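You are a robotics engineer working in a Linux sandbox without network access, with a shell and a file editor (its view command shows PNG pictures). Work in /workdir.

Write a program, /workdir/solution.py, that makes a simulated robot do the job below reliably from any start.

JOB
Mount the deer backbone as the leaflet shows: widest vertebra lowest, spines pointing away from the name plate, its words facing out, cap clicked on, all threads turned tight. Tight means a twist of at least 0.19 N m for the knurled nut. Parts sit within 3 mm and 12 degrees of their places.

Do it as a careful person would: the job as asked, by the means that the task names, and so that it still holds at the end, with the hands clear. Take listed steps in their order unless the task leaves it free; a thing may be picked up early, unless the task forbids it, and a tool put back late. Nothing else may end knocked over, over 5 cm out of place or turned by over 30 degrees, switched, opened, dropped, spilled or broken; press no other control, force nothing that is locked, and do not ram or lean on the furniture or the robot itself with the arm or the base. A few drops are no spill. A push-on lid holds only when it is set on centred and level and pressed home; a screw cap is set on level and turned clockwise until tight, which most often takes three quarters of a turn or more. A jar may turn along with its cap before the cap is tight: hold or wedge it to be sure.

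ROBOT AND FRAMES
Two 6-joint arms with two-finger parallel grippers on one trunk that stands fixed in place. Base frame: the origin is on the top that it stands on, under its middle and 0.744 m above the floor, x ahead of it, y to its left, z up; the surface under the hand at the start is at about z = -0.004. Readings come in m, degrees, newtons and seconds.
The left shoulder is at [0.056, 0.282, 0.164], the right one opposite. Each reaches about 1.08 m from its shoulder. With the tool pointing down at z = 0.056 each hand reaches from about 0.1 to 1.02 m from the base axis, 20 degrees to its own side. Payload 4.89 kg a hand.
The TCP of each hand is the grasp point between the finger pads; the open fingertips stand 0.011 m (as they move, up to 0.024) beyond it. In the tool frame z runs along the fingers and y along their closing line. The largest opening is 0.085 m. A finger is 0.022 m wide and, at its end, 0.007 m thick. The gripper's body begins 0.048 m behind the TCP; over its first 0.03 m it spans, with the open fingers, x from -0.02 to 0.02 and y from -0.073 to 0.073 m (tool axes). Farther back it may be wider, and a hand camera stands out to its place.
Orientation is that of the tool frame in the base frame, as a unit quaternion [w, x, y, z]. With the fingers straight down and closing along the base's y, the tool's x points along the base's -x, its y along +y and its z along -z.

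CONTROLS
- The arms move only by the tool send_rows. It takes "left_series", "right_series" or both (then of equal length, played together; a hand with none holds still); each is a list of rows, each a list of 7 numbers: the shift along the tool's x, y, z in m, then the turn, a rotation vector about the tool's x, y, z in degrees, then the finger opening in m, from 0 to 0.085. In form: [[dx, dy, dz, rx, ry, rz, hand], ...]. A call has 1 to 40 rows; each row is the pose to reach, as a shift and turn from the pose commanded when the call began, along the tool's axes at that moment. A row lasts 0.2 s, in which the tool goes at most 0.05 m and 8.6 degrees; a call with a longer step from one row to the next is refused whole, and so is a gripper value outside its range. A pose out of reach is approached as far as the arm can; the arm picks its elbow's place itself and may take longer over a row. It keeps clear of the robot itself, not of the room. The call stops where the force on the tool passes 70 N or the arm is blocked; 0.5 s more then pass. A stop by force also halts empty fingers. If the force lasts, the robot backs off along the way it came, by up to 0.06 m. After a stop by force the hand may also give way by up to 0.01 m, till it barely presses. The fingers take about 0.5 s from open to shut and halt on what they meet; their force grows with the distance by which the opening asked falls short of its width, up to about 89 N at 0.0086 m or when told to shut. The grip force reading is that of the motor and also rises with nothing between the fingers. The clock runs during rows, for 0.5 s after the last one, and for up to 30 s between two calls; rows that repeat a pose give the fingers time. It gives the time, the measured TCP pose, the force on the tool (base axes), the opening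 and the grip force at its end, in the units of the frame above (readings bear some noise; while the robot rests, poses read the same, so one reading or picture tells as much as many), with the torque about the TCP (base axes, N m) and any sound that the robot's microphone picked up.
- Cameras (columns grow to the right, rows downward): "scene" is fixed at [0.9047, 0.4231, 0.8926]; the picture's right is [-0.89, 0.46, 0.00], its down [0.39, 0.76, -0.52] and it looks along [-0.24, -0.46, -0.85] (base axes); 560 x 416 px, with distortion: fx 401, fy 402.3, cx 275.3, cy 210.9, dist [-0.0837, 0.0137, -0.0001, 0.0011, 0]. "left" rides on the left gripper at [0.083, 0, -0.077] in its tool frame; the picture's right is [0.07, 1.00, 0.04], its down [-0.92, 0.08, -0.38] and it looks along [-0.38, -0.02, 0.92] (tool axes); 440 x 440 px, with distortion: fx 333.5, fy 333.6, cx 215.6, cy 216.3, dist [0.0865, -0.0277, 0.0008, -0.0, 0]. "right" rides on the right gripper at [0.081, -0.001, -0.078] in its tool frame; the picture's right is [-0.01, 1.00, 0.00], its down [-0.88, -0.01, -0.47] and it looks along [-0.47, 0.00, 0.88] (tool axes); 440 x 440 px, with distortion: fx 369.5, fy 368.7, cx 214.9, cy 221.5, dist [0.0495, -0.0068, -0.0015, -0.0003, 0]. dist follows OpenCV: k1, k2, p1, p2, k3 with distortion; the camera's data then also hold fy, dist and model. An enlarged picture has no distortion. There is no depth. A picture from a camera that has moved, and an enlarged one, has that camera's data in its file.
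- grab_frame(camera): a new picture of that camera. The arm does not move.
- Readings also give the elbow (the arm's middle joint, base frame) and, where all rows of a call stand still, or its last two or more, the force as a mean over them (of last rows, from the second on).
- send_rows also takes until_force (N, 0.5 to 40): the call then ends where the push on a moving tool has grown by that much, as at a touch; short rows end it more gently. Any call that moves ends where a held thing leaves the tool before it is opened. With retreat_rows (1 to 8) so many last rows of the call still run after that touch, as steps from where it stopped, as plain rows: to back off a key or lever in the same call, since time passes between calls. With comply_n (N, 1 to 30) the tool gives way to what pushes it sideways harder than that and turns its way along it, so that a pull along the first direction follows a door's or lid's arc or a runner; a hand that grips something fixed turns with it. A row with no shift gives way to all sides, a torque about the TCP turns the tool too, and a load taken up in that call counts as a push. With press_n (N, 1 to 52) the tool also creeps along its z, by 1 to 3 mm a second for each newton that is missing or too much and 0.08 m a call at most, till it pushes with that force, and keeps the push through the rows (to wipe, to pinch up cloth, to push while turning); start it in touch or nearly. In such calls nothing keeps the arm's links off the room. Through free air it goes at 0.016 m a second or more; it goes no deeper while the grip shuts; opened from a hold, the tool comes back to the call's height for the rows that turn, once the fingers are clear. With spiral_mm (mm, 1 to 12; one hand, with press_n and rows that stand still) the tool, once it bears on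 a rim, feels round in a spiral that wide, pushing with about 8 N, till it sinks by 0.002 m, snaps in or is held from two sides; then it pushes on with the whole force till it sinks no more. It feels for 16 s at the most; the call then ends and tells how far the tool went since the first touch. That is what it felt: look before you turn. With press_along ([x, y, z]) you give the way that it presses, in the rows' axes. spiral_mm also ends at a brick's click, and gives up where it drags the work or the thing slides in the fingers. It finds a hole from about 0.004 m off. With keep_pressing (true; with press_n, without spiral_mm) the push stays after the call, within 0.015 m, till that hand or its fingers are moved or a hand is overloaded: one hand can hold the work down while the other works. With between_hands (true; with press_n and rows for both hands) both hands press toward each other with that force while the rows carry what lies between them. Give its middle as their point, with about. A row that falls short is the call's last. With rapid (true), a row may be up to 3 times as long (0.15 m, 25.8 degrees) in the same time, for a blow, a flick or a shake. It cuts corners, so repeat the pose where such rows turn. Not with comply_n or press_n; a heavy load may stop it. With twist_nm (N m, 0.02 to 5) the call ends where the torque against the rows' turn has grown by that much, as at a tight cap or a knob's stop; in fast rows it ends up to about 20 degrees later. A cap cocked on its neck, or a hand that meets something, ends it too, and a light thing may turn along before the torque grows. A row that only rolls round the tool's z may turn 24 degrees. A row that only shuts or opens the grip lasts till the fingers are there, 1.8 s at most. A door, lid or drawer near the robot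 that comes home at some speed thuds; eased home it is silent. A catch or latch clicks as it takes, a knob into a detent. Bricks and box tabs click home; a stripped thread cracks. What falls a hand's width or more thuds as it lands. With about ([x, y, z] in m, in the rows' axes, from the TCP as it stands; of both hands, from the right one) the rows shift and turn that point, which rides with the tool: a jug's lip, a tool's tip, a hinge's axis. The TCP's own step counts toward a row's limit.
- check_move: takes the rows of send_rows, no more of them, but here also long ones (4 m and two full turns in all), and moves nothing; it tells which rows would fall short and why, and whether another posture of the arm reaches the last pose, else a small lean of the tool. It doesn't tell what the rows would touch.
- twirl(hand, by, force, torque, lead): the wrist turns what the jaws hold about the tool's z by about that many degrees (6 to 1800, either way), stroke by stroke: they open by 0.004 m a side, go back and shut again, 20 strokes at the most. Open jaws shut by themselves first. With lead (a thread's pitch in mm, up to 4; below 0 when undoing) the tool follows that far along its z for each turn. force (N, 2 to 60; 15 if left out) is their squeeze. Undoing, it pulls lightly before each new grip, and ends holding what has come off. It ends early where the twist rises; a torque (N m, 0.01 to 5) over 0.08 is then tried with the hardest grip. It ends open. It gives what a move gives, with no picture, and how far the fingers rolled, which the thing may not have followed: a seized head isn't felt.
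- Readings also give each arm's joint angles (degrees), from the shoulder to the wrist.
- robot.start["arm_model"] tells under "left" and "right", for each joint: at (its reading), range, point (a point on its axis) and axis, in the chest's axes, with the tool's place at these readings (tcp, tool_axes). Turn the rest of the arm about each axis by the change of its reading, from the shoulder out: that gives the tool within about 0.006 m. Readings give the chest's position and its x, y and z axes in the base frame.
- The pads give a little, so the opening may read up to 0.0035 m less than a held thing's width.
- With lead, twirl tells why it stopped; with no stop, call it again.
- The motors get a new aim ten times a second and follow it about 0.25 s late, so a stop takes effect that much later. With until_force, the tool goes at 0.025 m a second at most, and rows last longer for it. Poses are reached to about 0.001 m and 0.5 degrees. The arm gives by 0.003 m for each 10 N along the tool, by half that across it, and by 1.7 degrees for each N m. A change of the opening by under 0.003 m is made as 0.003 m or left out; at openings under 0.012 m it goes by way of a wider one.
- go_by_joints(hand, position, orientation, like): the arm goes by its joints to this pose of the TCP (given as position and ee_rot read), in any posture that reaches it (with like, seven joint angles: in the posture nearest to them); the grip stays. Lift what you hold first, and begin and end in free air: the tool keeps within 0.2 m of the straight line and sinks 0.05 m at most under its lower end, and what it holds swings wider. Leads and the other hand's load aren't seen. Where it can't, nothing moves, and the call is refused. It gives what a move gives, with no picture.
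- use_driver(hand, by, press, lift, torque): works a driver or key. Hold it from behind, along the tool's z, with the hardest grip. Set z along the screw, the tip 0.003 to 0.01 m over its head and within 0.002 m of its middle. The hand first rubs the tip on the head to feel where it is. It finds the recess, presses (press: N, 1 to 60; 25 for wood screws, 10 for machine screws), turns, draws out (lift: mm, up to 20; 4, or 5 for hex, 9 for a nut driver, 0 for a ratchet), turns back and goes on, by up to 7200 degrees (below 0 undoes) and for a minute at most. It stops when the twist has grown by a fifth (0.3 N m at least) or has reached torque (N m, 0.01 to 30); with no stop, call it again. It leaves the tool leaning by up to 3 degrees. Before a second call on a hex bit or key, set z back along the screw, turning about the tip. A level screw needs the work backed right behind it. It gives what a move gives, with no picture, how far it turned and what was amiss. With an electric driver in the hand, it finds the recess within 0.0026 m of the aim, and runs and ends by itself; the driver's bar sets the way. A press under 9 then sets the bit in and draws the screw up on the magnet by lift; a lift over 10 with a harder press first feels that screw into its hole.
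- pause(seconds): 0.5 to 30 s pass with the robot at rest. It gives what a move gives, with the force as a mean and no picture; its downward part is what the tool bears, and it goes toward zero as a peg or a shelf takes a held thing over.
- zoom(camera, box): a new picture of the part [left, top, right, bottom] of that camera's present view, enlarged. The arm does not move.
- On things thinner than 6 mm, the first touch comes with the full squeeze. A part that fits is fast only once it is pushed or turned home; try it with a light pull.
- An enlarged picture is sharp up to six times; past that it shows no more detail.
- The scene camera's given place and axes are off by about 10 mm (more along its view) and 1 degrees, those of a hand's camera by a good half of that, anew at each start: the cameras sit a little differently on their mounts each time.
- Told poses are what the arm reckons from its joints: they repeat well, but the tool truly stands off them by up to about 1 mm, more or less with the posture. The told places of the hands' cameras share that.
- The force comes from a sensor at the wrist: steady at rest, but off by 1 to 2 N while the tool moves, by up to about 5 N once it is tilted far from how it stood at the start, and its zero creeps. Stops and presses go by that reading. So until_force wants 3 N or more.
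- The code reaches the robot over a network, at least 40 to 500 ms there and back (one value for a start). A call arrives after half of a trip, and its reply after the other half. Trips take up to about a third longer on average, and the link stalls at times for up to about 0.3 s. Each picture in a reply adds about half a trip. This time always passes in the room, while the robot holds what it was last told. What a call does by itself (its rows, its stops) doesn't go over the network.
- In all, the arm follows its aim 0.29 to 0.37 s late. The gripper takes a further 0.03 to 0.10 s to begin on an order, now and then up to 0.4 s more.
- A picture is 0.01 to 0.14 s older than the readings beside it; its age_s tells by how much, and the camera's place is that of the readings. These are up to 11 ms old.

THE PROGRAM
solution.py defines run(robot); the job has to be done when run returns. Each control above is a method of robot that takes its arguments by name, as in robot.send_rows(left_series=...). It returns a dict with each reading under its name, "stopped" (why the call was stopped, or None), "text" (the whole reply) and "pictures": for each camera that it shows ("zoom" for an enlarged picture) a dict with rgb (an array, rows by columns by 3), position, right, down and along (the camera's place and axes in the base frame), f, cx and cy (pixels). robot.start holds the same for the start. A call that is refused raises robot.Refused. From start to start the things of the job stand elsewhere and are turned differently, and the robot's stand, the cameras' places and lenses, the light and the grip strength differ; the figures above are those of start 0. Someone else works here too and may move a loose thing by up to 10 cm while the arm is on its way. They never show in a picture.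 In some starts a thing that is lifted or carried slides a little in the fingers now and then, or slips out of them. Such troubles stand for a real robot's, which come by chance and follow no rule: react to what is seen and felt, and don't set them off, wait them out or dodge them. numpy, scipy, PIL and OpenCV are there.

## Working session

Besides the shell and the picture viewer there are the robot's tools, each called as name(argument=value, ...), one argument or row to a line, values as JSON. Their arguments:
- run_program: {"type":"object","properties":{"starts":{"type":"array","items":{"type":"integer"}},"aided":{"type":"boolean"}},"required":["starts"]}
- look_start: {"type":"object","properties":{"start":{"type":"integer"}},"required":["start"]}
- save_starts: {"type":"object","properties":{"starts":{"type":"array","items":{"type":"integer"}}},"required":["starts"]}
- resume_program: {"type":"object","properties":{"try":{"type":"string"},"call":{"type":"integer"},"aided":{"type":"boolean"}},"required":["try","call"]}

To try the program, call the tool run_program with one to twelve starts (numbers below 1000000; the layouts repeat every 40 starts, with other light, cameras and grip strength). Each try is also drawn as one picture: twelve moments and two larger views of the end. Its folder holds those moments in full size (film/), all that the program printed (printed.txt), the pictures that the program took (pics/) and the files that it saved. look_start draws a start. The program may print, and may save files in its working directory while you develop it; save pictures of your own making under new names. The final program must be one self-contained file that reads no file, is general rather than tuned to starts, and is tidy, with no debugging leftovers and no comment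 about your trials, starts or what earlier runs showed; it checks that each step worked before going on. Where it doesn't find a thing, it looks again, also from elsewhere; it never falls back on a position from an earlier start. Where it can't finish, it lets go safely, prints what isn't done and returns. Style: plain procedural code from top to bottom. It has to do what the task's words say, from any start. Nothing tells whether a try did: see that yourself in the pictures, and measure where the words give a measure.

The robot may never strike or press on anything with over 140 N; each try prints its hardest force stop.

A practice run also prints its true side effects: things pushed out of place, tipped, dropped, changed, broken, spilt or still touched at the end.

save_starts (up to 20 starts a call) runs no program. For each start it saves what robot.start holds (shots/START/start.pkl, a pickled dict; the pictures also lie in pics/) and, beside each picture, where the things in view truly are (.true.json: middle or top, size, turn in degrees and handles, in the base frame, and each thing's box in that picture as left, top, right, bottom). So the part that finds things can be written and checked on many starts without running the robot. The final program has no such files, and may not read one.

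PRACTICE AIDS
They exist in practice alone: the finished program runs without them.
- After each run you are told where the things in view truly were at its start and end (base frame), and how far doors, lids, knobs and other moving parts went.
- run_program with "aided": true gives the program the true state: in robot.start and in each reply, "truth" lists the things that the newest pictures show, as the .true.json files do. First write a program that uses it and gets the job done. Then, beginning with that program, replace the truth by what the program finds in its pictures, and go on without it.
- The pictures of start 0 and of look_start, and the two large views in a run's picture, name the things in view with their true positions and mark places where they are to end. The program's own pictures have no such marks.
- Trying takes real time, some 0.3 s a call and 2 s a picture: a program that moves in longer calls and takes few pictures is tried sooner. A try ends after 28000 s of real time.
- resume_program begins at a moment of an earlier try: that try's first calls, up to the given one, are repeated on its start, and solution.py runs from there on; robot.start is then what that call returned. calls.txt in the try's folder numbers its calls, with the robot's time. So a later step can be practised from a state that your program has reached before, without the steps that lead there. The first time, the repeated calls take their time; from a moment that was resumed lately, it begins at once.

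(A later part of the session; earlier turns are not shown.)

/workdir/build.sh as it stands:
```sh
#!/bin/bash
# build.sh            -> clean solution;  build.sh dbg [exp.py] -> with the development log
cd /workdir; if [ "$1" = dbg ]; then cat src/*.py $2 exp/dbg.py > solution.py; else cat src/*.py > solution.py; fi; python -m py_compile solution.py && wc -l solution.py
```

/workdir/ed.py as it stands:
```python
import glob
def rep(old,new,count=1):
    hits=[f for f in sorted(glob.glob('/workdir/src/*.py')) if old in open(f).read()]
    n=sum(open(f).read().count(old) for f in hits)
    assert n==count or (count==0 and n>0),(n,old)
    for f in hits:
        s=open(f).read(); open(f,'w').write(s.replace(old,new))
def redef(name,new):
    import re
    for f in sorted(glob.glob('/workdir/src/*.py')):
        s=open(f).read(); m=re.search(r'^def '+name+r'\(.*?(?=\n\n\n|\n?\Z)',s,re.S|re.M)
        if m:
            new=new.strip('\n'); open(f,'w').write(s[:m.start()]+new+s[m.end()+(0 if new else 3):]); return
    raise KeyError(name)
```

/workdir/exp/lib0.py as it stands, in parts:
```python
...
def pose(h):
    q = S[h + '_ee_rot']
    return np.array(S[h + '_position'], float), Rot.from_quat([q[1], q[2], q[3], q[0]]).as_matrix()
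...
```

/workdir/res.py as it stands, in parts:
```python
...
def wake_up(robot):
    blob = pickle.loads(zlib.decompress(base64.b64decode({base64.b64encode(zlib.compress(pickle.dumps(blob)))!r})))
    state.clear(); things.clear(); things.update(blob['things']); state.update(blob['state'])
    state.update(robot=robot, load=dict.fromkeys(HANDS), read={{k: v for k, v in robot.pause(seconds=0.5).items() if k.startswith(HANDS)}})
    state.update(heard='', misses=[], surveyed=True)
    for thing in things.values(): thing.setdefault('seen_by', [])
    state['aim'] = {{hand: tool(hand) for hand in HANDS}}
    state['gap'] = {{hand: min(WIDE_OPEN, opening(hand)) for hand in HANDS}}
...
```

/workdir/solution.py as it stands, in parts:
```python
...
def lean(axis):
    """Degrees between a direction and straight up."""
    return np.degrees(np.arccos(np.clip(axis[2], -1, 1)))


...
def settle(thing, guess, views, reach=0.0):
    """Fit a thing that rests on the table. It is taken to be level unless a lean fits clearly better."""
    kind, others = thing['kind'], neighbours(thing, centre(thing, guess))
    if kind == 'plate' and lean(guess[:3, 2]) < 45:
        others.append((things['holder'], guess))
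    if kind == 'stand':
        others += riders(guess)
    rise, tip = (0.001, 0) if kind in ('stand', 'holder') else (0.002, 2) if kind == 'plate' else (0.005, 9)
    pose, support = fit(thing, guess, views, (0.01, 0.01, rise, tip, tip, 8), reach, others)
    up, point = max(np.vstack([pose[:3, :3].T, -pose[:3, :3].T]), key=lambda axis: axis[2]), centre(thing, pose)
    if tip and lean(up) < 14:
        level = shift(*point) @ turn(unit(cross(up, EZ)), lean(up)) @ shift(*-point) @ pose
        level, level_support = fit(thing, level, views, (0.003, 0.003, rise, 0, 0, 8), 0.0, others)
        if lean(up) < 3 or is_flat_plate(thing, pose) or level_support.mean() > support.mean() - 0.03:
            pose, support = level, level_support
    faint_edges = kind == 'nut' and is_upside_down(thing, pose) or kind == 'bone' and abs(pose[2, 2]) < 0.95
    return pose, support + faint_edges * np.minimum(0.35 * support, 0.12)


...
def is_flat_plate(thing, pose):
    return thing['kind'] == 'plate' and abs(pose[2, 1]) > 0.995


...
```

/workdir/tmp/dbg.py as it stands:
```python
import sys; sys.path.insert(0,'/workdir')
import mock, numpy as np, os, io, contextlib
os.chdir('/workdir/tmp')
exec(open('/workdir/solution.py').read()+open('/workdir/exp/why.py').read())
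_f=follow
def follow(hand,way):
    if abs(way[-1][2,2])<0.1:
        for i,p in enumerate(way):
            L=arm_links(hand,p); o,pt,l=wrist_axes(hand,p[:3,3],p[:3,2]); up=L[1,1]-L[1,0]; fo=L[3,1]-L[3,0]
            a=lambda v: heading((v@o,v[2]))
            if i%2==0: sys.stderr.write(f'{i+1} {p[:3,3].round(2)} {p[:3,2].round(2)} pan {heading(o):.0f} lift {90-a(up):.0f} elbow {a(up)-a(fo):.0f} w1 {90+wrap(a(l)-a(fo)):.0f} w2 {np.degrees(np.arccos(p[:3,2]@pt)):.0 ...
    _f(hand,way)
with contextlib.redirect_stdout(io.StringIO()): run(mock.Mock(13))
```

```bash
cd /workdir && cat src/c_arm.py src/d_look.py
```

```text
# ---------------------------------------------------------------- the arms' shape

UPPER_ARM, FOREARM, WRIST_LINK, WRIST_OFFSET, TOOL_LENGTH = 0.425, 0.392, 0.1, 0.134, 0.242
LINK_RADII = np.array([0.062, 0.056, 0.056, 0.057, 0.046, 0.046, 0.043])
ROLL_LIMIT = 171.0
WIDE_OPEN = 0.085
PALM = 0.048  # behind the TCP
GIVE = 0.5 * MM  # per newton
PACES = (1.0, 0.45, 0.25)
WAITING_PLACES = list(itertools.product((0, 25, -20, 50, -45, 75), (0.5, 0.22))) + [(-70, 0.5)]  # swing and height


def fingertip(gap):
    """How far the fingertips stand beyond the TCP at this opening."""
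    return np.sqrt(0.057 ** 2 - (gap / 2 - 0.006) ** 2) - 0.033


def wrist_axes(hand, position, pointing):
    """The arm's outward direction, its pitch axis and the direction of its last link."""
    reach = position - TOOL_LENGTH * pointing - state['shoulder'][hand]
    swing = np.arctan2(reach[1], reach[0]) + SIDE[hand] * np.arcsin(min(1, WRIST_OFFSET / np.hypot(*reach[:2])))
    outward = np.array([np.cos(swing), np.sin(swing), 0])
    pitch = np.array([-outward[1], outward[0], 0])
    return outward, pitch, unit(cross(pointing, pitch))


def wrist_roll(hand, pose):
    link = wrist_axes(hand, pose[:3, 3], pose[:3, 2])[2]
    return np.degrees(np.arctan2(link @ pose[:3, 1], -link @ pose[:3, 0]))


def rolled_pose(hand, position, pointing, roll):
    link = wrist_axes(hand, position, pointing)[2]
    return frame(np.column_stack([-link, cross(link, pointing), pointing]), position) @ turn(EZ, roll)


def arm_links(hand, pose, strict=True):
    """The ends of the arm's links at this tool pose; None where the posture is out of reach or awkward."""
    position, pointing = pose[:3, 3], pose[:3, 2]
    outward, pitch, link = wrist_axes(hand, position, pointing)
    base, inward = state['shoulder'][hand], -SIDE[hand] * pitch
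    wrist = position - TOOL_LENGTH * pointing
    knuckle = wrist - WRIST_LINK * link
    out, up = (knuckle - base) @ outward, knuckle[2] - base[2]
    span = np.hypot(out, up)
    rise = np.arctan2(up, out) + np.arccos(min(1, (UPPER_ARM ** 2 + span ** 2 - FOREARM ** 2) / (2 * UPPER_ARM * span)))
    elbow = base + UPPER_ARM * (np.cos(rise) * outward + np.sin(rise) * EZ)
    forearm_end = knuckle - WRIST_OFFSET * inward
    fore = forearm_end - elbow
    bend = wrap(heading((link @ outward, link[2])) - heading((fore @ outward, fore[2])))
    nearest = 0.11 if wrist[2] > base[2] + 0.24 else 0.2
    if strict and (not 0.17 < span < 0.8 or abs(pointing @ pitch) > 0.93 or not -125 < bend < 165
                   or (wrist - base) @ outward < nearest or abs(wrist_roll(hand, pose)) > ROLL_LIMIT):
        return None
    return np.array([[base, base + 0.14 * inward], [base + 0.138 * inward, elbow + 0.138 * inward],
                     [elbow, elbow + 0.14 * inward], [elbow, forearm_end], [forearm_end, knuckle],
                     [knuckle - 0.02 * link, wrist], [wrist - 0.02 * pointing, position - 0.125 * pointing]])


def hand_boxes(gap):
    """The gripper as boxes in the tool frame: low corner and high corner."""
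    tip, half = fingertip(gap), gap / 2
    finger = np.array([[[-0.011, half, tip - 0.02], [0.011, half + 0.0075, tip]],
                       [[-0.011, half, tip - 0.04], [0.011, half + 0.015, tip - 0.018]],
                       [[-0.02, half, tip - 0.07], [0.02, half + 0.034, tip - 0.035]],
                       [[-0.02, half, -0.085], [0.02, max(0.066, half + 0.032), tip - 0.055]]])
    mirrored = finger.copy()
    mirrored[:, :, 1] = -finger[:, ::-1, 1]
    body = [[[-0.02, -0.04, -0.09], [0.02, 0.04, -PALM]], [[-0.062, -0.03, -0.135], [0.04, 0.03, -0.078]],
            [[0.04, -0.02, -0.125], [0.112, 0.02, -0.066]]]
    return np.concatenate([finger, mirrored, body])


def box_corners(boxes):
    return np.array([[box[i, 0], box[j, 1], box[k, 2]] for box in boxes for i in (0, 1) for j in (0, 1) for k in (0, 1)])


def box_distance(points, boxes):
    outside = np.maximum(np.maximum(boxes[:, None, 0] - points, points - boxes[:, None, 1]), 0)
    return np.sqrt((outside ** 2).sum(-1))


def link_distance(points, links):
    start, along = links[:, None, 0], links[:, None, 1] - links[:, None, 0]
    share = np.clip(((points - start) * along).sum(-1) / (along ** 2).sum(-1), 0, 1)
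    return np.sqrt(((points - start - share[..., None] * along) ** 2).sum(-1))


def elbow_distance(points, links):
    """How far points are from the drum that houses the elbow."""
    offsets = points - links[1, 1]
    aside = np.abs(offsets @ unit(links[0, 1] - links[0, 0]))
    radial = np.sqrt(np.abs((offsets ** 2).sum(-1) - aside ** 2))
    return np.hypot(np.maximum(radial - 0.08, 0), np.maximum(aside - 0.078, 0))


def link_cloud(hand, pose):
    return np.vstack([balls(line(a, b, 0.02), radius) for (a, b), radius in zip(arm_links(hand, pose, False), LINK_RADII)])


def arm_cloud(hand, pose):
    """The arm and its open hand, but for the top of its foot, which stays where it is."""
    return np.vstack([link_cloud(hand, pose)[3:], balls(carry(pose, box_corners(hand_boxes(WIDE_OPEN))), 0.012)])


def obstacles(*but):
    """A cloud of the things, but for those named, and of the robot's mast and the feet of its arms.

    A stand that has to be found anew still counts where it was last seen.
    """
    clouds = [balls(line([0, 0, 0], [0, 0, 0.06], 0.03), 0.056), balls(line([-0.005, 0, 0.1], [-0.165, 0, 0.8], 0.02), 0.025)]
    for shoulder in state['shoulder'].values():
        foot = shoulder * [1, 1, 0]
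        clouds += [balls(line(foot, shoulder, 0.03), 0.075), balls(foot + rectangle(0.13, 0.13, 0), 0.022)]
    stand, places = things['stand'], [(thing, thing['pose']) for thing in placed(*but)]
    if stand['pose'] is None and 'last' in stand and 'stand' not in but:
        places += [(stand, stand['last'])] + riders(stand['last'])
    return np.vstack(clouds + [cloud_of(thing, pose) for thing, pose in places])


def clearance(hand, pose, gap, cloud, load=None):
    """Free room round the fingers at this pose. The bulkier parts of the robot count as nearer than they are.

    The upper arm counts only where it all but touches a thing, since the leaflet may stand right before a shoulder.
    """
    links = arm_links(hand, pose)
    if links is None:
        return -1.0
    points, radii = cloud[:, :3], cloud[:, 3]
    high = points[:, 2] + radii > min(0.08, links[2:, :, 2].min() - 0.09)
    rooms = link_distance(points[high], links) - LINK_RADII[:, None]
    rooms[2] = np.minimum(rooms[2], elbow_distance(points[high], links))
    rooms -= radii[high] + 0.008
    graze = rooms[:2, (radii[high] == 0) | (points[high, 2] > 0.3)].min(initial=1)
    boxes = hand_boxes(gap)
    margins = np.array([0, 0, 0.002, 0.004] * 2 + [0.004] * 3)
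    corners = carry(pose, box_corners(boxes[margins > 0]))
    room = min(rooms[2:].min(initial=1), graze if graze < 0 else 1,
               (link_distance(corners, links[:4]) - LINK_RADII[:4, None]).min() - 0.01,
               corners[:, 2].min() - state['board_z'] - 0.005,
               (links[3:, :, 2] - LINK_RADII[3:, None]).min() - state['board_z'] - 0.02)
    if load is not None:
        boxes, margins = np.concatenate([boxes, [load]]), np.r_[margins, 0]
    local = carry(inverse(pose), points)
    near = (np.abs(local - [0.025, 0, -0.04]) - radii[:, None]).max(1) < 0.13
    return min(room, (box_distance(local[near], boxes) - margins[:, None] - radii[near]).min(initial=1))


# ---------------------------------------------------------------- moving

def call(name, **arguments):
    try:
        reply = getattr(state['robot'], name)(**arguments)
    except state['robot'].Refused as refusal:
        raise Trouble(f'the robot refused a call: {refusal}')
    state['read'].update({key: value for key, value in reply.items() if key.startswith(HANDS)})
    state['heard'] += str(reply.get('heard') or '')
    return reply


def tool(hand):
    w, x, y, z = state['read'][hand + '_ee_rot']
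    return frame(Rotation.from_quat([x, y, z, w]).as_matrix(), state['read'][hand + '_position'])


def opening(hand):
    return state['read'][hand + '_finger_gap']


def force(hand):
    return np.array(state['read'][hand + '_wrist_force'])


def between(hand, a, b, step=0.045, angle=7.5):
    """Poses from a to b: straight in position, and with the wrist never rolled past its limit."""
    rolls = wrist_roll(hand, a), wrist_roll(hand, b)
    count = int(np.ceil(max(apart(a, b)[0] / step, apart(a, b)[1] / angle, 1)))
    for _ in range(6):
        poses = [rolled_pose(hand, a[:3, 3] * (1 - s) + b[:3, 3] * s, unit(a[:3, 2] * (1 - s) + b[:3, 2] * s),
                             rolls[0] * (1 - s) + rolls[1] * s) for s in np.arange(count + 1) / count]
        cosine = min((np.sum(p[:3, :3] * q[:3, :3]) - 1) / 2 for p, q in zip(poses, poses[1:]))
        sharpest = np.degrees(np.arccos(np.clip(cosine, -1, 1)))
        if sharpest < angle + 0.8:
            return poses[1:]
        count = min(int(np.ceil(count * sharpest / angle)), 120)
    return None


def rows_through(hand, poses):
    """The rows for these poses. Past half a turn, their rotation vectors keep growing."""
    back, rows, rotation = inverse(state['aim'][hand]), [], np.zeros(3)
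    for pose in poses:
        short = turn_vector(back @ pose)
        rotation = short if np.linalg.norm(short - rotation) < 180 else short - 360 * unit(short)
        rows.append([*map(float, (back @ pose)[:3, 3]), *map(float, rotation), float(state['gap'][hand])])
    return rows


def play(hand, poses, **options):
    """Send the tool through these poses, one row each. Ends at the first stop."""
    while True:
        rows = list(itertools.takewhile(lambda row: np.linalg.norm(row[3:6]) < 165, rows_through(hand, poses[:40])))
        reply = call('send_rows', **{hand + '_series': rows}, **options)
        goal, poses = poses[len(rows) - 1], poses[len(rows):]
        miss, (distance, angle) = inverse(goal) @ tool(hand), apart(goal, tool(hand))
        state['aim'][hand] = tool(hand)
        if reply['stopped']:
            return reply
        if distance > 0.008 + GIVE * np.linalg.norm(force(hand)) or angle > 5:
            raise Trouble('the arm fell short of its goal')
        state['aim'][hand] = goal @ shift(*miss[:3, 3] / 2) @ turn(turn_vector(miss), 0.5)
        if not poses:
            return reply


def slide(hand, goal, step=0.045, **options):
    """Move straight to the goal, without a search for a free way."""
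    poses = between(hand, state['aim'][hand], goal, step)
    if poses is None:
        raise Trouble('the wrist cannot follow a straight move')
    return play(hand, poses, **options)


def pinpoint(hand, goal, tolerance=0.8 * MM):
    """Move straight to the goal and make up for what the arm falls short of it."""
    slide(hand, goal, 0.008)
    for _ in range(5):
        miss = goal[:3, 3] - tool(hand)[:3, 3]
        if not tolerance < np.linalg.norm(miss[:2]) < 4 * MM:
            break
        slide(hand, shift(*0.7 * miss[:2]) @ state['aim'][hand])


def exits(hand, pose, height, thorough):
    """Ways out of a pose, each a list of stations. One of them rises to the given height."""
    roll, foot = wrist_roll(hand, pose), state['shoulder'][hand][:2]

    def raised(z, reach=0.78, pointing=pose[:3, 2], start=pose):
        outward = start[:2, 3] - foot
        place = foot + unit(outward) * min(reach, np.linalg.norm(outward))
        return rolled_pose(hand, np.r_[place, max(z, start[2, 3])], pointing, roll)

    top, back = state['board_z'] + 0.33, pose @ shift(z=-0.08)
    drawn_in = raised(top + 0.08, 0.4, -EZ)
    ways = [[], [raised(height, 1)], [raised(top)], [raised(top + 0.08, 0.72)], [raised(top, pointing=-EZ)], [drawn_in],
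            [raised(top), drawn_in], [back, raised(top, start=back)], [back, raised(top, pointing=-EZ, start=back)]]
    for offset in ring(0.1, 0.06, 6) if thorough else ():
        sidestep = raised(0, pointing=-EZ, start=shift(*offset) @ pose)
        ways += [[sidestep], [sidestep, raised(top, pointing=-EZ, start=sidestep)]]
    return ways


def swept(hand, a, b):
    """Stations from a to b that lead the wrist round the shoulder instead of across it."""
    ends = [(carry(pose, -TOOL_LENGTH * EZ) - state['shoulder'][hand]) * [1, 1, 0] for pose in (a, b)]
    swing = heading(ends[1]) - heading(ends[0])
    if abs(swing) < 35:
        return [a, b]
    pointing = unit(a[:3, 2] + b[:3, 2])
    wrist = carry(turn(EZ, swing / 2), unit(ends[0])) * np.linalg.norm(ends, axis=1).mean() + state['shoulder'][hand]
    position = np.r_[(wrist + TOOL_LENGTH * pointing)[:2], (a[2, 3] + b[2, 3]) / 2]
    midway = rolled_pose(hand, position, pointing, (wrist_roll(hand, a) + wrist_roll(hand, b)) / 2)
    return swept(hand, a, midway) + swept(hand, midway, b)[1:]


def free_ways(hand, goal, cloud, thorough=False, pace=1.0):
    """Ways to the goal that keep clear of the cloud, the shortest first. Each is a list of poses.

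    At a slower pace the arm cuts corners less, so it may pass closer.
    """
    start, load = state['aim'][hand], state['load'][hand]
    gap = max(state['gap'][hand], min(WIDE_OPEN, opening(hand)))
    ends = [clearance(hand, pose, gap, cloud, load) for pose in (start, goal)]

    def free(stations):
        for a, b in itertools.pairwise(stations):
            for pose in between(hand, a, b, 0.02, 8) or [None]:
                if pose is None or clearance(hand, pose, gap, cloud, load) < min(0.02 * pace, *(
                        room - 0.002 + (0.1 if room > -1 else 10) * np.linalg.norm(pose[:2, 3] - end[:2, 3])
                        for room, end in zip(ends, (start, goal)))):
                    return False
        return True

    outs, ins = ([[end] + way for way in exits(hand, end, height, thorough) if free([end] + way)]
                 for end, height in ((start, goal[2, 3]), (goal, start[2, 3])))
    for out, way_in in sorted(itertools.product(outs, ins), key=lambda pair: sum(
            effort(hand, b, a) + 0.1 for a, b in itertools.pairwise(pair[0] + pair[1][::-1]))):
        crossing = swept(hand, out[-1], way_in[-1])
        if free(crossing):
            legs = [between(hand, a, b, 0.045 * pace, 7.5 * pace) for a, b in itertools.pairwise(out + crossing[1:-1] + way_in[::-1])]
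            if all(legs):
                yield [pose for leg in legs for pose in leg]


def effort(hand, goal, start=None):
    """About how many rows it takes to get to the goal."""
    start = state['aim'][hand] if start is None else start
    distance, angle = apart(start, goal)
    return max(distance / 0.045, angle / 7.5, abs(wrist_roll(hand, goal) - wrist_roll(hand, start)) / 7.5)


def follow(hand, way):
    """Go this way, unless the robot says that the arm would not get through. Tells whether it went."""
    samples = way[::-int(np.ceil(len(way) / 40))][::-1]
    if 'fall short' in call('check_move', **{hand + '_series': rows_through(hand, samples)})['text']:
        return False
    reply = play(hand, way + way[-1:])
    if reply['stopped']:
        raise Trouble(reply['stopped'])
    return True


def waiting_pose(hand, swing, height, roll=0.0):
    """The arm drawn in, swung out to its own side by so many degrees, with the hand this high over the shoulder."""
    offset = carry(turn(EZ, SIDE[hand] * swing), [0.3, -SIDE[hand] * WRIST_OFFSET, height])
    return rolled_pose(hand, state['shoulder'][hand] + offset, -EZ, roll)


def waiting_places(hand, poses, cloud, least=0.03, roll=0.0):
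    """Where this arm can swing to and wait, clear of the cloud, while the other takes these poses: the room left, and the pose."""
    coming = np.vstack([arm_cloud(OTHER[hand], pose) for pose in poses])
    for swing, height in WAITING_PLACES:
        place = waiting_pose(hand, swing, height, roll)
        room = cloud_distance(arm_cloud(hand, place), coming)
        if room > least and (own_room := clearance(hand, place, WIDE_OPEN, cloud)) > -4 * MM:
            if all(clearance(hand, waiting_pose(hand, passing, 0.5), WIDE_OPEN, cloud) > 0 for passing in range(15, swing, 8)):
                yield min(room, 0.09 if own_room > 0 and swing > -50 else least), place


def withdraw(hand, places, paces=PACES):
    """Take the arm, past the other, to the first of these places that it can reach. Tells whether there was one."""
    other = arm_cloud(OTHER[hand], tool(OTHER[hand]))
    least = min(0.024, cloud_distance(arm_cloud(hand, tool(hand)), other) - 2 * MM)
    for pace in paces:
        for place in places if pace == 1 else places[:3]:
            ways = (way for way in free_ways(hand, place, np.vstack([obstacles(), other]), pace < 1, pace)
                    if all(cloud_distance(arm_cloud(hand, pose), other) > least for pose in way[::-2]))
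            if effort(hand, place) < 0.5 or any(follow(hand, way) for way in itertools.islice(ways, 6)):
                return True
    return False


def make_way(hand, poses, cloud, paces=PACES):
    """Take this arm to a waiting place that leaves the other room for these poses. Tells whether there was one."""
    roll = np.clip(wrist_roll(hand, tool(hand)), -100, 100)
    places = list(waiting_places(hand, poses, cloud, roll=roll)) or list(waiting_places(hand, poses, cloud))
    places.sort(key=lambda entry: 0.001 * effort(hand, entry[1]) - entry[0])
    return withdraw(hand, [place for _, place in places], paces)


def stand_back():
    """Take both arms up and away from everything, the lower one first."""
    for hand in sorted(HANDS, key=lambda hand: tool(hand)[2, 3]) * 2:
        cloud = np.vstack([arm_cloud(OTHER[hand], tool(OTHER[hand]))] + [cloud_of(thing, thing['pose']) for thing in placed()])
        places = [waiting_pose(hand, swing, height) for swing, height in WAITING_PLACES]
        rooms = [min(0.05, cloud_distance(arm_cloud(hand, place), cloud)) for place in places]
        withdraw(hand, [places[number] for number in np.argsort(np.negative(rooms), kind='stable') if rooms[number] > 0.015])
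    state['clear'] = all(tool(hand)[2, 3] > state['board_z'] + 0.35 for hand in HANDS)


def go(hand, goal, onward, cloud, may_withdraw=True):
    """Move to the goal, with the other arm clear of the way, the onward poses and the cloud. Tells whether it could."""
    other = OTHER[hand]
    _, place = max(waiting_places(other, [goal, *onward], cloud), key=lambda entry: entry[0], default=(0, None))
    if place is None:
        return False
    for way in itertools.islice(free_ways(hand, goal, obstacles()), 4):
        if make_way(other, [tool(hand), *way[::-2], *onward], cloud, PACES[:1]) and follow(hand, way):
            return True
    way = next(free_ways(hand, goal, np.vstack([obstacles(), arm_cloud(other, place)]), True, PACES[not may_withdraw]), None)
    if way and withdraw(other, [place]) and follow(hand, way):
        return True
    return may_withdraw and make_way(hand, [tool(other), place], obstacles()) and go(hand, goal, onward, cloud, False)


def travel(hand, goals, room=0.001):
    """Go to the first of the goals that is free and can be reached. Tells whether there was one."""
    cloud = obstacles()
    free = (goal for goal in goals if clearance(hand, goal, state['gap'][hand], cloud, state['load'][hand]) > room)
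    return any(go(hand, goal, [shift(z=-0.06) @ goal], cloud) for goal in itertools.islice(free, 5))


def travel_to(hand, goal):
    if not travel(hand, [goal]):
        raise Trouble('there is no free way for the arm')


def set_gap(hand, gap):
    state['gap'][hand] = float(np.clip(gap, 0, WIDE_OPEN))
    return play(hand, [state['aim'][hand]])


def roll_by(hand, degrees, **options):
    """Roll the tool about its own axis."""
    count, aim = max(1, int(np.ceil(abs(degrees) / 24))), state['aim'][hand]
    rows = [[0, 0, 0, 0, 0, float(degrees * min(k + 1, count) / count), state['gap'][hand]] for k in range(count + 2)]
    reply = call('send_rows', **{hand + '_series': rows}, **options)
    state['aim'][hand] = aim @ turn(EZ, wrist_roll(hand, tool(hand)) - wrist_roll(hand, aim))
    return reply


# ---------------------------------------------------------------- taking pictures

def told_camera(picture):
    axes = np.column_stack([picture['right'], picture['down'], picture['along']])
    return frame(Rotation.from_matrix(axes).as_matrix(), picture['position'])


def camera(view):
    return view['told'] @ state['correction'][view['hand']]


def camera_now(hand):
    return tool(hand) @ state['mount'][hand] @ state['correction'][hand]


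def project(view, points, pose=None):
    local = carry(inverse(camera(view) if pose is None else pose), points)
    return view['centre'] + view['f'] * local[..., :2] / np.maximum(local[..., 2:], 1e-3)


def take(hand, point=None, radius=None):
    """An undistorted picture of a ball round the point, or of all that the hand's camera sees."""
    lens = state['lens'][hand]
    rows, columns = lens['rgb'].shape[:2]
    box = [0, 0, columns, rows]
    if point is not None:
        local = carry(inverse(camera_now(hand)), point)
        ray = local[:2] / local[2]
        pixel = np.array([lens['cx'], lens['cy']]) + lens['f'] * ray * (1 + lens['dist'][0] * ray @ ray)
        half = np.clip(lens['f'] * radius / local[2], rows / 12, rows / 2)
        pixel = np.clip(pixel, half, [columns - half, rows - half])
        box = [int(round(value)) for value in (*(pixel - half), *(pixel + half))]
    picture = call('zoom', camera=hand, box=box)['pictures']['zoom']
    return develop({'hand': hand, 'rgb': np.asarray(picture['rgb'], np.uint8), 'f': picture['f'],
                    'told': told_camera(picture), 'centre': np.array([picture['cx'], picture['cy']]),
                    'tool': tool(hand), 'gap': opening(hand)})


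def paint(mask, view, points, value):
    """Set the mask to this value where the view shows the hull of the points."""
    cv2.fillConvexPoly(mask, cv2.convexHull(np.clip(project(view, points), -9999, 9999).astype(np.int32)), value)


def develop(view):
    """Add the picture's tones, with its colours stressed, and the masks of what the gripper leaves open and of glare."""
    rgb = view['rgb'].astype(np.float32)
    view['tones'] = 255 * (rgb / 255) ** 0.75 @ np.float32([[0.4, 1.0, 0.4], [0.5, -1.0, 0.4], [0.3, 0, -0.8]])
    mask = np.ones(rgb.shape[:2], np.uint8)
    for box in hand_boxes(min(view['gap'], WIDE_OPEN))[[0, 1, 2, 4, 5, 6]]:
        paint(mask, view, carry(view['tool'], box_corners([box])), 0)
    view.update(open=mask > 0, glare=cv2.erode(view['rgb'].min(2), np.ones((3, 3))) > 243, cache={})
    return view


def vivid(view):
    """The view with its colours stressed still more: the black cap may be just as dark as the green board."""
    if 'vivid' not in view['cache']:
        view['cache']['vivid'] = dict(view, tones=view['tones'] * np.float32([1, 5, 2]), cache={})
    return view['cache']['vivid']


def ivory(view):
    """The view with less heed given to the edges that lie away from anything of a bone's colour."""
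    if 'ivory' not in view['cache']:
        red, green, blue = cv2.GaussianBlur(view['rgb'].astype(np.float32), (0, 0), 2).transpose(2, 0, 1)
        mask = ndimage.minimum_filter((red > 90) & (green < 1.08 * red) & (blue > 0.6 * red), 7)
        view['cache']['ivory'] = dict(view, heed=np.float32(0.5 + 0.5 * ndimage.maximum_filter(mask, 25)), cache={})
    return view['cache']['ivory']


def eye_at(point, distance, slant, azimuth):
    """The place at this distance from the point, this many degrees off straight above it."""
    return point + carry(turn(EZ, azimuth) @ turn(EY, slant), distance * EZ)


def viewpoint(hand, eye, azimuth, tilt):
    """The tool pose that puts the camera at the eye."""
    attitude = hand_down((0, 0, 0), azimuth, tilt)
    return shift(*(eye - (attitude @ state['mount'][hand] @ state['correction'][hand])[:3, 3])) @ attitude


def hidden_share(point, eye, cloud):
    """How much of what lies close round the point is hidden from the eye by the taller things of the cloud."""
    tall = cloud[cloud[:, 2] > point[2] + 0.03]
    rays = np.array([[eye, point + offset] for offset in (np.zeros(3), *ring(0.025, 0, 8))])
    return np.mean((link_distance(tall[:, :3], rays) - tall[:, 3]).min(1) < 4 * MM)


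def look(hand, point, radius, distance, slants=(0, 15, 30), azimuths=range(0, 360, 20), most_hidden=1.0):
    """Bring the camera over the point and take a picture; None if the arm cannot get there."""
    cloud = obstacles()
    for slant, tilt in itertools.product(slants, (22, 12)):
        eyes = {azimuth: eye_at(point, distance, slant, azimuth) for azimuth in azimuths}
        poses = [viewpoint(hand, eye, azimuth, tilt - slant) for azimuth, eye in eyes.items()
                 if hidden_share(point, eye, cloud) <= most_hidden]
        poses.sort(key=lambda pose: effort(hand, pose) + abs(wrist_roll(hand, pose)) / 90)
        if travel(hand, poses, 0.012):
            return take(hand, point if radius else None, radius)
    return None
```

```bash
cd /workdir && sed -i "s/heard='', misses=\[\], surveyed=True/heard='', misses=[], faint=[], surveyed=True/" res.py && sed -n 700,708p runs/045_start112/calls.txt | cut -c1-150; grep -n " c70[2-6] " runs/045_start112/log.txt | cut -c1-170 | head; python res.py 045_112 704
```

```text
700 1310.5 s zoom
701 1313.6 s send_rows
702 1315.6 s send_rows
703 1317.0 s send_rows
704 1318.5 s send_rows
705 1325.6 s check_move
706 1328.8 s send_rows
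707 1329.2 s check_move
708 1332.7 s send_rows
1491: 1315.6 c702     . r 29 {'until_force': 3} <204.0 216.9 27.9 y-147.0 l121.9> g9.1/14.0 G 38.4 F [0.8, -1.2, 1.9] Q -0.12  stopped in row 6 (right hand): the force on
1492: 1317.0 c703     . r 1  <204.0 216.9 27.9 y-147.0 l121.9> g27.1/26.8 G 0.0 F [0.9, -1.0, 1.0] Q -0.11    {'stops so far': 1}
1493: 1318.5 c704     . r 3  <204.2 217.0 87.4 y-147.0 l121.9> g27.1/26.8 G 0.0 F [0.5, -0.8, -0.8] Q -0.1    {'stops so far': 1}
1494: 1318.5 c704     = set_down None cpu 36.4
1495: 1318.5 c704   = try_mounting None cpu 46.2
1496: 1318.5 c704 try_mounting cap
1497: 1318.5 c704   search stand
1498: 1318.5 c704     = search [] cpu 0.0
1499: 1318.5 c704   search cap
1500: 1318.5 c704     = search [] cpu 0.0
2564 solution.py
['nut'] lost []
```

resume_program(
  try="045_start112",
  call=704,
)

```text
start 112: the program ran to its end; ended at 1512 s after 112 calls; force stops 0; side effects: none; picture: runs/046_start112/film.png
truly, at the start (base frame, m): slate specimen stand middle [0.388, -0.015, 0.123], turned -56.0 degrees; loin vertebra middle [0.574, -0.072, 0.016], turned -9.0 degrees; cork disc middle [0.408, 0.219, 0.012], turned -47.0 degrees; loin vertebra middle [0.552, -0.318, 0.015], turned -35.0 degrees; cork disc middle [0.378, 0.27, 0.012], turned 142.0 degrees; loin vertebra middle [0.498, -0.162, 0.015], turned 21.0 degrees; cork disc middle [0.344, 0.323, 0.012], turned 135.0 degrees; loin vertebra middle [0.714, -0.199, 0.01], turned 121.0 degrees; cork disc middle [0.35, 0.186, 0.012], turned 127.0 degrees; loin vertebra middle [0.619, -0.258, 0.014], turned 6.0 degrees; cork disc middle [0.316, 0.236, 0.012], turned -31.0 degrees; loin vertebra middle [0.576, 0.073, 0.006], turned -25.0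 degrees; name plate middle [0.468, 0.139, 0.016], turned -56.0 degrees; knurled nut middle [0.527, 0.024, 0.008], turned -90.0 degrees; backbone leaflet middle [0.216, -0.211, 0.125], turned 126.0 degrees; backbone project board middle [0.43, -0.019, 0.001], turned 122.0 degrees
truly, at the end (base frame, m): slate specimen stand middle [0.389, -0.014, 0.123], turned -57.0 degrees; loin vertebra middle [0.4, -0.007, 0.046], turned -57.0 degrees; loin vertebra middle [0.401, -0.007, 0.079], turned -57.0 degrees; cork disc middle [0.389, -0.014, 0.159], turned 117.0 degrees; loin vertebra middle [0.401, -0.006, 0.112], turned -56.0 degrees; cork disc middle [0.389, -0.014, 0.19], turned 79.0 degrees; loin vertebra middle [0.402, -0.006, 0.144], turned -57.0 degrees; loin vertebra middle [0.402, -0.006, 0.174], turned -56.0 degrees; cork disc middle [0.389, -0.015, 0.128], turned -25.0 degrees; loin vertebra middle [0.403, -0.006, 0.204], turned -57.0 degrees; name plate middle [0.355, -0.037, 0.038], turned -57.0 degrees; knurled nut middle [0.389, -0.014, 0.223], turned 146.0 degrees; acorn cap middle [0.389, -0.014, 0.244], turned -123.0 degrees
The backbone is mounted.
t 1512.0 calls 111 views 22 cpu 23
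```

```bash
cd /workdir && sed -n 1,110p runs/046_start112/log.txt | cut -c1-215 | grep -v "^ *\["
```

```text
    0.0 c0   try_mounting cap
    0.0 c0     search stand
    0.0 c0       = search [] cpu 0.0
    0.0 c0     search cap
    0.0 c0       = search [] cpu 0.0
    0.0 c0     make_plan cap
    0.0 c0       = make_plan {cost=2.6002 hand=right grasp={pose=<-0.0 -0.0 26.6 y150.0 l180.0> width=0.0141 gap=0.0271 cost=2.1000 final=True} spin=120} cpu 1.1
    0.0 c0     look_closely right cap -116.2544
 1323.6 c2       . l 5  <177.0 113.3 664.1 y112.4 l179.9> g85.0/85.1 G 0.1 F [2.0, 1.5, 0.6] Q -0.03    {'stops so far': 1}
 1326.6 c4       . r 8  <222.5 252.2 151.6 y-116.3 l158.2> g85.0/85.1 G 0.0 F [0.9, -1.5, 0.6] Q -0.08    {'stops so far': 1}
 1326.6 c5       fit cap [0] <192.9 210.5 2.7 y93.7 l0.0> -> <193.0 210.2 6.4 y92.3 l1.9> [0.8]
 1326.6 c5       fit cap [0] <193.2 209.9 6.4 y92.3 l0.0> -> <193.2 209.9 6.4 y91.5 l0.0> [0.79]
 1326.6 c5       recognise [cap] view0 [223.3659, 216.3305]
 1326.6 c5         = recognise [[0.7939 cap3 <193.2 209.9 6.4 y0.2 l0.0>]] cpu 0.1
 1326.6 c5       = look_closely view0 cpu 0.5
 1326.6 c5     make_plan cap
 1326.6 c5       = make_plan {cost=2.1017 hand=right grasp={pose=<0.0 -0.0 26.6 y-120.0 l180.0> width=0.0141 gap=0.0271 cost=2.1000 final=True} spin=40} cpu 0.5
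 1326.6 c5     pick_up right cap {pose=<0.0 -0.0 26.6 y-120.0 l180.0> width=0.0141 gap=0.0271 cost=2.1000 final=True} view0
 1330.5 c7       . r 4  <193.2 210.1 92.8 y-119.8 l179.9> g27.1/26.8 G 0.1 F [0.6, -2.0, 0.3] Q -0.01    {'stops so far': 1}
 1330.5 c8       fit cap [0, 1] <193.2 209.9 6.4 y0.2 l0.0> -> <193.6 209.9 3.7 y1.0 l5.0> [0.77 0.54]
 1330.5 c8       fit cap [0, 1] <192.9 209.5 3.6 y1.1 l0.0> -> <193.0 209.6 3.5 y-0.1 l0.0> [0.71 0.5 ]
 1332.9 c9       . r 4  <190.1 209.1 64.9 y-119.1 l175.2> g27.1/26.8 G 0.1 F [0.5, -2.4, 0.3] Q 0.02    {'stops so far': 1}
 1335.5 c10      . r 8 {'until_force': 4} <191.1 209.6 35.9 y-118.7 l175.3> g27.1/26.8 G 0.1 F [0.4, -2.1, 0.1] Q 0.02    {'stops so far': 1}
 1337.2 c11      . r 4 {'until_force': 4} <191.7 208.2 30.4 y-118.7 l175.3> g27.1/26.8 G 0.0 F [0.3, -2.3, 0.7] Q 0.03    {'stops so far': 1}
 1337.2 c11      measure_hold right cap <-0.5 0.3 26.9 y-119.8 l179.7>
 1337.2 c12        fit cap [2] <-0.5 0.3 26.9 y-119.8 l179.7> -> <0.9 0.8 27.1 y-118.4 l175.5> [0.66]
 1337.2 c12        fit cap [2] <0.9 0.8 27.1 y-118.4 l175.5> -> <0.9 0.8 27.2 y-117.5 l175.3> [0.64]
 1337.2 c12        = measure_hold <0.9 0.8 27.2 y-117.5 l175.3> cpu 0.0
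 1339.1 c13      . r 1  <191.7 208.1 30.6 y-118.6 l174.9> g9.1/14.0 G 36.1 F [0.0, -2.3, 0.2] Q 0.02    {'stops so far': 1}
 1340.8 c14      . r 4  <189.4 210.1 89.6 y-118.9 l174.8> g9.1/14.0 G 36.0 F [0.4, -2.0, -0.3] Q 0.01    {'stops so far': 1}
 1340.8 c14      = pick_up <0.2 -0.0 27.2 y-119.8 l179.7> cpu 0.4
 1340.8 c14    insert right cap {pose=<0.0 -0.0 26.6 y-120.0 l180.0> width=0.0141 gap=0.0271 cost=2.1000 final=True} <0.2 -0.0 27.2 y-119.8 l179.7> 40
 1340.8 c14      line_up right cap <0.2 -0.0 27.2 y-119.8 l179.7> 40
 1344.9 c16        . r 12  <409.0 5.6 287.2 y-136.5 l179.9> g9.1/14.0 G 36.6 F [0.2, -2.1, 1.0] Q -0.01    {'stops so far': 1}
 1344.9 c16        measure_hold right cap <0.2 -0.0 27.2 y-119.8 l179.7>
 1344.9 c17          fit cap [3] <0.2 -0.0 27.2 y-119.8 l179.7> -> <0.6 0.5 28.3 y-119.7 l173.3> [0.8]
 1344.9 c17          fit cap [3] <0.6 0.5 28.3 y-119.7 l173.3> -> <0.4 0.5 28.7 y-120.3 l171.9> [0.81]
 1344.9 c17          = measure_hold <0.4 0.5 28.7 y-120.3 l171.9> cpu 0.0
 1344.9 c17        measure_nut right [[cap <408.4 5.6 258.5 y-16.2 l8.1>]]
 1344.9 c18          fit nut [4] <388.9 -13.8 216.9 y-56.6 l0.0> -> <389.1 -14.1 216.3 y-56.6 l0.0> [0.63]
 1344.9 c18          = measure_nut -0.0007 cpu 0.1
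 1344.9 c18        = line_up [<386.1 -16.1 273.1 y-137.0 l171.9> <0.4 0.5 28.7 y-120.3 l171.9>] cpu 0.5
 1344.9 c18      thread right cap {pose=<0.0 -0.0 26.6 y-120.0 l180.0> width=0.0141 gap=0.0271 cost=2.1000 final=True} <0.4 0.5 28.7 y-120.3 l171.9> <386.1 -16.1 273.1 y-137.0 l171.9> 0.0010
 1347.6 c19        . r 3  <385.8 -16.0 285.2 y-137.0 l172.0> g9.1/14.0 G 36.4 F [0.7, -1.6, -0.2] Q 0.02    {'stops so far': 1}
 1348.9 c20        . r 2  <385.6 -16.0 275.6 y-137.0 l172.0> g9.1/14.0 G 36.3 F [0.1, -1.7, 0.8] Q 0.02    {'stops so far': 1}
 1350.0 c21        . r 1  <385.5 -16.1 275.6 y-137.1 l172.2> g9.1/14.0 G 36.6 F [0.0, -1.6, 0.8] Q 0.02    {'stops so far': 1}
 1351.3 c22        . r 1  <386.8 -16.1 275.7 y-137.1 l172.2> g9.1/14.0 G 36.3 F [0.5, -1.9, 1.3] Q 0.03    {'stops so far': 1}
 1352.4 c23        . r 1  <386.8 -16.0 275.7 y-137.1 l172.2> g9.1/14.0 G 36.0 F [0.3, -1.7, 1.3] Q 0.02    {'stops so far': 1}
 1353.5 c24        . r 1  <385.9 -15.9 275.4 y-137.1 l172.2> g9.1/14.0 G 36.0 F [0.1, -2.2, 0.8] Q 0.04    {'stops so far': 1}
 1356.6 c25        . r 11 {'until_force': 6} <385.4 -16.1 267.7 y-137.0 l171.4> g9.1/14.0 G 36.2 F [0.5, -2.5, 0.3] Q 0.05    {'stops so far': 1}
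 1358.6 c26        . r 5 {'until_force': 6} <386.1 -16.3 265.8 y-137.0 l171.7> g9.1/14.0 G 36.2 F [-0.9, -2.4, 3.6] Q 0.04    {'stops so far': 1}
 1360.4 c27        . r 1  <386.1 -16.4 266.0 y-137.0 l171.8> g27.1/27.2 G 0.0 F [0.1, -2.1, -0.3] Q 0.04    {'stops so far': 1}
 1360.4 c27        = thread True cpu 0.0
 1361.8 c28      . r 2  <386.1 -16.0 291.6 y-137.0 l171.7> g27.1/27.2 G 0.0 F [0.8, -2.2, 0.1] Q 0.03    {'stops so far': 1}
 1361.8 c28      = insert None cpu 0.5
 1361.8 c28    is_seated right cap
 1361.8 c29      fit cap [5] <389.1 -14.1 238.5 y-56.6 l0.0> -> <388.3 -14.8 238.2 y-57.7 l0.3> [0.8]
 1361.8 c29      = is_seated True cpu 0.1
 1361.8 c29    = try_mounting None cpu 3.1
 1361.8 c29  click_cap
 1361.8 c29    search stand
 1361.8 c29      = search [] cpu 0.0
 1361.8 c29    hover_over_rod [right left] 0.0600 0
 1364.5 c31      . r 3  <389.5 -14.2 304.5 y-143.7 l179.7> g85.0/85.1 G 0.1 F [0.3, -2.0, -0.5] Q -0.01    {'stops so far': 1}
 1364.5 c31      measure_stand right [0.3891, -0.0141, 0.2303] 0.0250
 1364.5 c33        fit stand [6, 7] <389.1 -14.1 2.5 y-56.6 l0.0> -> <388.7 -13.7 2.5 y-56.4 l0.0> [0.  0.6]
 1364.5 c33        fit stand [6] <388.7 -13.7 2.5 y-56.4 l0.0> -> <388.7 -13.7 2.5 y-56.4 l0.0> [0.]
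 1364.5 c33        = measure_stand None cpu 0.3
 1364.5 c33      = hover_over_rod right cpu 0.6
 1364.5 c33    measure_nut right [[cap <388.7 -13.7 238.2 y-56.4 l0.0>]]
 1364.5 c34      fit nut [8] <388.7 -13.7 216.5 y-56.4 l0.0> -> <388.9 -14.0 217.0 y-56.4 l0.0> [0.57]
 1364.5 c34      = measure_nut 0.0004 cpu 0.0
 1368.3 c35    . r 4  <388.4 -13.8 292.6 y-113.9 l179.9> g85.0/85.1 G 0.1 F [0.0, -2.5, 0.2] Q -0.01    {'stops so far': 1}
 1372.4 c36    . r 16 {'until_force': 4} <388.9 -14.1 215.6 y-114.0 l179.9> g85.0/85.1 G 0.0 F [0.4, -1.6, 0.5] Q 0.0    {'stops so far': 1}
 1375.0 c37    . r 14 {'until_force': 4} <388.9 -14.0 206.6 y-114.0 l179.9> g85.0/85.1 G 0.1 F [0.1, -1.8, 1.5] Q 0.0  stopped in row 9 (right hand): the force on the tool changed by as muc  {'stops so far': 1}
 1375.0 c37    bear_down right 55 0.2000 0.0080
 1376.2 c38      . r 1  <389.0 -13.9 206.4 y-113.6 l179.7> g85.0/85.1 G 0.1 F [-0.7, -1.9, 5.4] Q 0.0    {'stops so far': 1}
 1377.3 c39      . r 1  <389.4 -13.6 206.2 y-113.6 l179.9> g85.0/85.1 G 0.0 F [-0.6, -2.5, 9.1] Q 0.0    {'stops so far': 1}
 1378.5 c40      . r 1  <388.8 -13.8 205.3 y-113.6 l179.9> g85.0/85.1 G 0.0 F [-0.8, -0.3, 11.8] Q -0.01 snap   {'stops so far': 1}
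 1378.5 c40      = bear_down None cpu 0.0
 1378.5 c40    bear_down right 15 0.2000 0.0020
 1379.6 c41      . r 1  <389.0 -13.6 205.3 y-113.6 l179.7> g85.0/85.1 G 0.0 F [-1.4, -1.3, 14.2] Q -0.01    {'stops so far': 1}
 1380.8 c42      . r 1  <389.1 -13.7 205.2 y-113.6 l179.8> g85.0/85.1 G 0.1 F [-1.7, -1.0, 16.4] Q 0.0    {'stops so far': 1}
 1380.8 c42      = bear_down None cpu 0.0
 1384.5 c43    . r 14  <389.1 -14.8 307.5 y-113.6 l179.7> g85.0/85.1 G 0.0 F [0.1, -1.9, -0.2] Q -0.03    {'stops so far': 1}
 1384.5 c43    is_seated right cap
 1384.5 c44      fit cap [9] <388.9 -14.0 238.2 y-56.4 l0.0> -> <388.7 -14.7 236.9 y-56.4 l0.5> [0.69]
 1384.5 c44      = is_seated True cpu 0.1
 1384.5 c44    = click_cap None cpu 0.8
 1384.5 c44  search stand
 1384.5 c44    = search [] cpu 0.0
 1384.5 c44  search name plate
 1384.5 c44    = search [] cpu 0.0
 1384.5 c44  try_mounting name plate
 1384.5 c44    search stand
 1384.5 c44      = search [] cpu 0.0
 1384.5 c44    search name plate
 1384.5 c44      = search [] cpu 0.0
 1384.5 c44    make_plan name plate
 1384.5 c44      = make_plan {cost=0.2194 hand=left grasp={pose=<0.0 -5.3 34.1 y-90.0 l155.0> width=0.0564 gap=0.0694 cost=0.0000 final=True} spin=0} cpu 0.0
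 1384.5 c44    look_closely left name plate -148.0052
 1388.9 c46      . r 6  <296.6 -191.1 384.0 y-129.3 l179.7> g85.0/85.1 G 0.1 F [0.7, -1.9, 0.2] Q -0.01    {'stops so far': 1}
 1393.9 c48      . l 14  <425.7 138.3 166.8 y-163.1 l171.8> g85.0/85.1 G 0.0 F [1.1, 1.3, 0.7] Q -0.06    {'stops so far': 1}
 1393.9 c49      fit name plate [10] <469.9 140.6 1.0 y-58.0 l0.0> -> <468.4 139.6 1.8 y-56.1 l0.6> [0.77]
 1393.9 c49      fit name plate [10] <468.5 139.7 1.8 y-56.1 l0.0> -> <468.3 139.6 2.4 y-56.1 l0.0> [0.77]
 1393.9 c49      recognise [plate] view10 [218.0165, 218.1002]
 1393.9 c49        = recognise [[0.8395 plate3 <468.5 139.7 2.2 y-56.1 l0.0>]] cpu 0.2
 1393.9 c49      = look_closely view10 cpu 0.7
 1393.9 c49    make_plan name plate
 1393.9 c49      = make_plan {cost=0.2248 hand=left grasp={pose=<0.0 -5.3 34.1 y-90.0 l155.0> width=0.0564 gap=0.0694 cost=0.0000 final=True} spin=0} cpu 0.0
```

View /workdir/runs/046_start112/film.png

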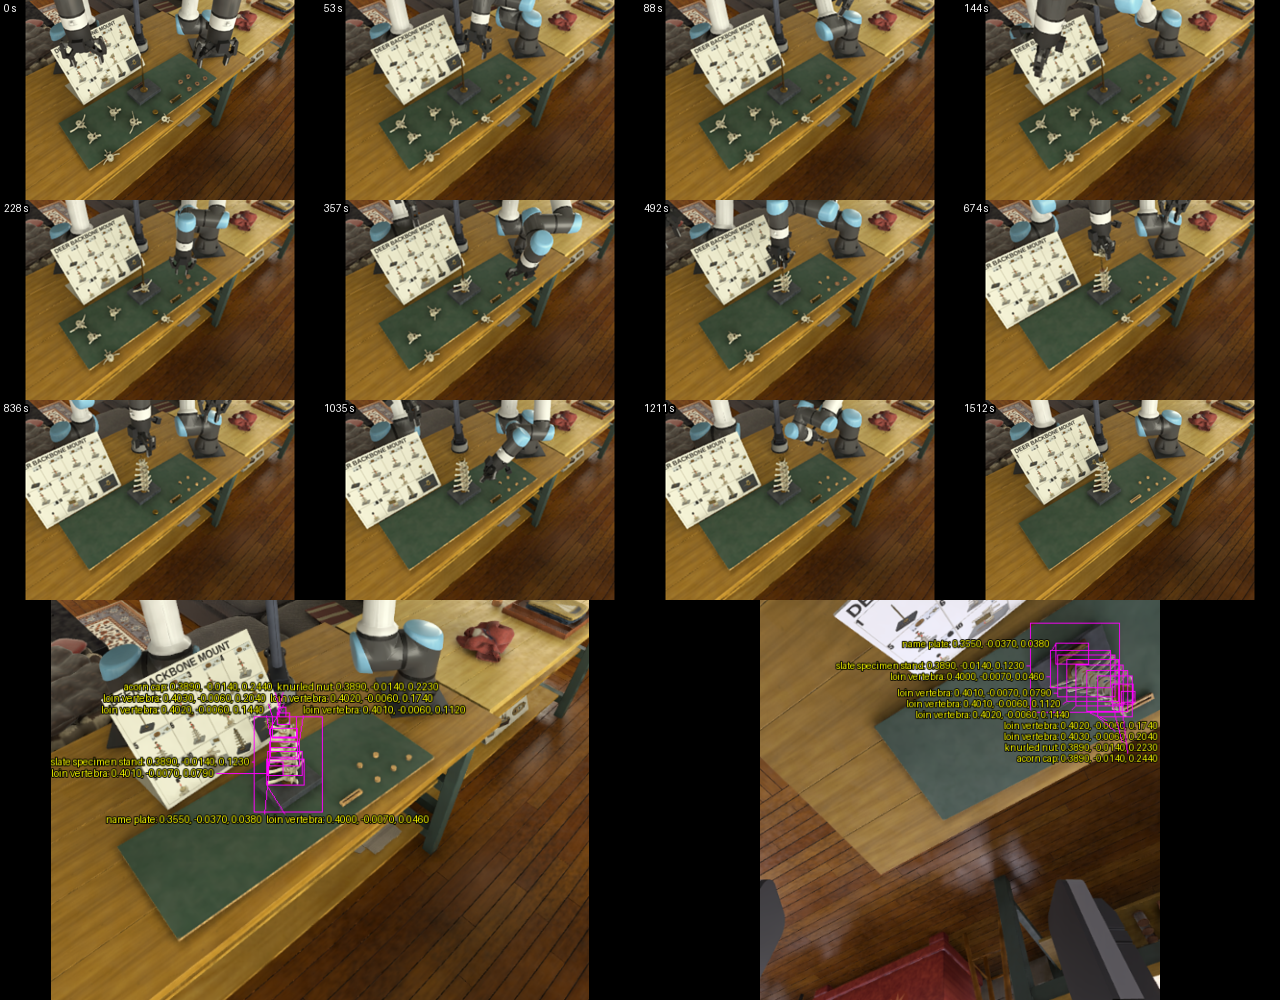

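```bash
cd /workdir && cat > tmp/e1.py <<'EOF'
from ed import *
rep("""        if lean(up) < 3 or is_flat_plate(thing, pose) or level_support.mean() > support.mean() - 0.03:
""", """        on_flat_face = is_flat_plate(thing, pose) or kind == 'cap' and pose[2, 2] > 0.9
        if lean(up) < 3 or on_flat_face or level_support.mean() > support.mean() - 0.03:
""")
EOF
PYTHONPATH=. python tmp/e1.py; ./build.sh; cp -r src old/src20; python -c "import solution; print('ok')"; grep -n "pickle\|open(\|DBG\|import " solution.py; sed -n 1,30p solution.py; ps aux --sort=-%cpu | head -4 | cut -c1-150
```

```text
2426 solution.py
ok
1:import bisect
2:import functools
3:import itertools
5:import cv2
6:import numpy as np
7:from numpy.lib.stride_tricks import sliding_window_view
8:from scipy import ndimage
9:from scipy.spatial import ConvexHull
10:from scipy.spatial.distance import cdist
11:from scipy.spatial.transform import Rotation
import bisect
import functools
import itertools

import cv2
import numpy as np
from numpy.lib.stride_tricks import sliding_window_view
from scipy import ndimage
from scipy.spatial import ConvexHull
from scipy.spatial.distance import cdist
from scipy.spatial.transform import Rotation

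HANDS = ('left', 'right')
OTHER = {'left': 'right', 'right': 'left'}
SIDE = {'left': 1.0, 'right': -1.0}
EX, EY, EZ = np.eye(3)
MM = 0.001

# What the program has learnt so far: the robot's readings and calibration, and the things by name.
state = {}
things = {}


class Trouble(Exception):
    """A step did not work out."""


# ---------------------------------------------------------------- geometry

def frame(rotation=np.eye(3), position=(0, 0, 0)):
USER       PID %CPU %MEM    VSZ   RSS TTY      STAT START   TIME COMMAND
root         1  0.3  0.3  69272 16008 ?        S<Ll Jan04   8:34 /process_api --firecracker-init --addr 0.0.0.0:2024 --max-ws-buffer-size 32768 --bloc
root        51  0.1  0.0      0     0 ?        S    Jan04   3:29 [kswapd0]
```

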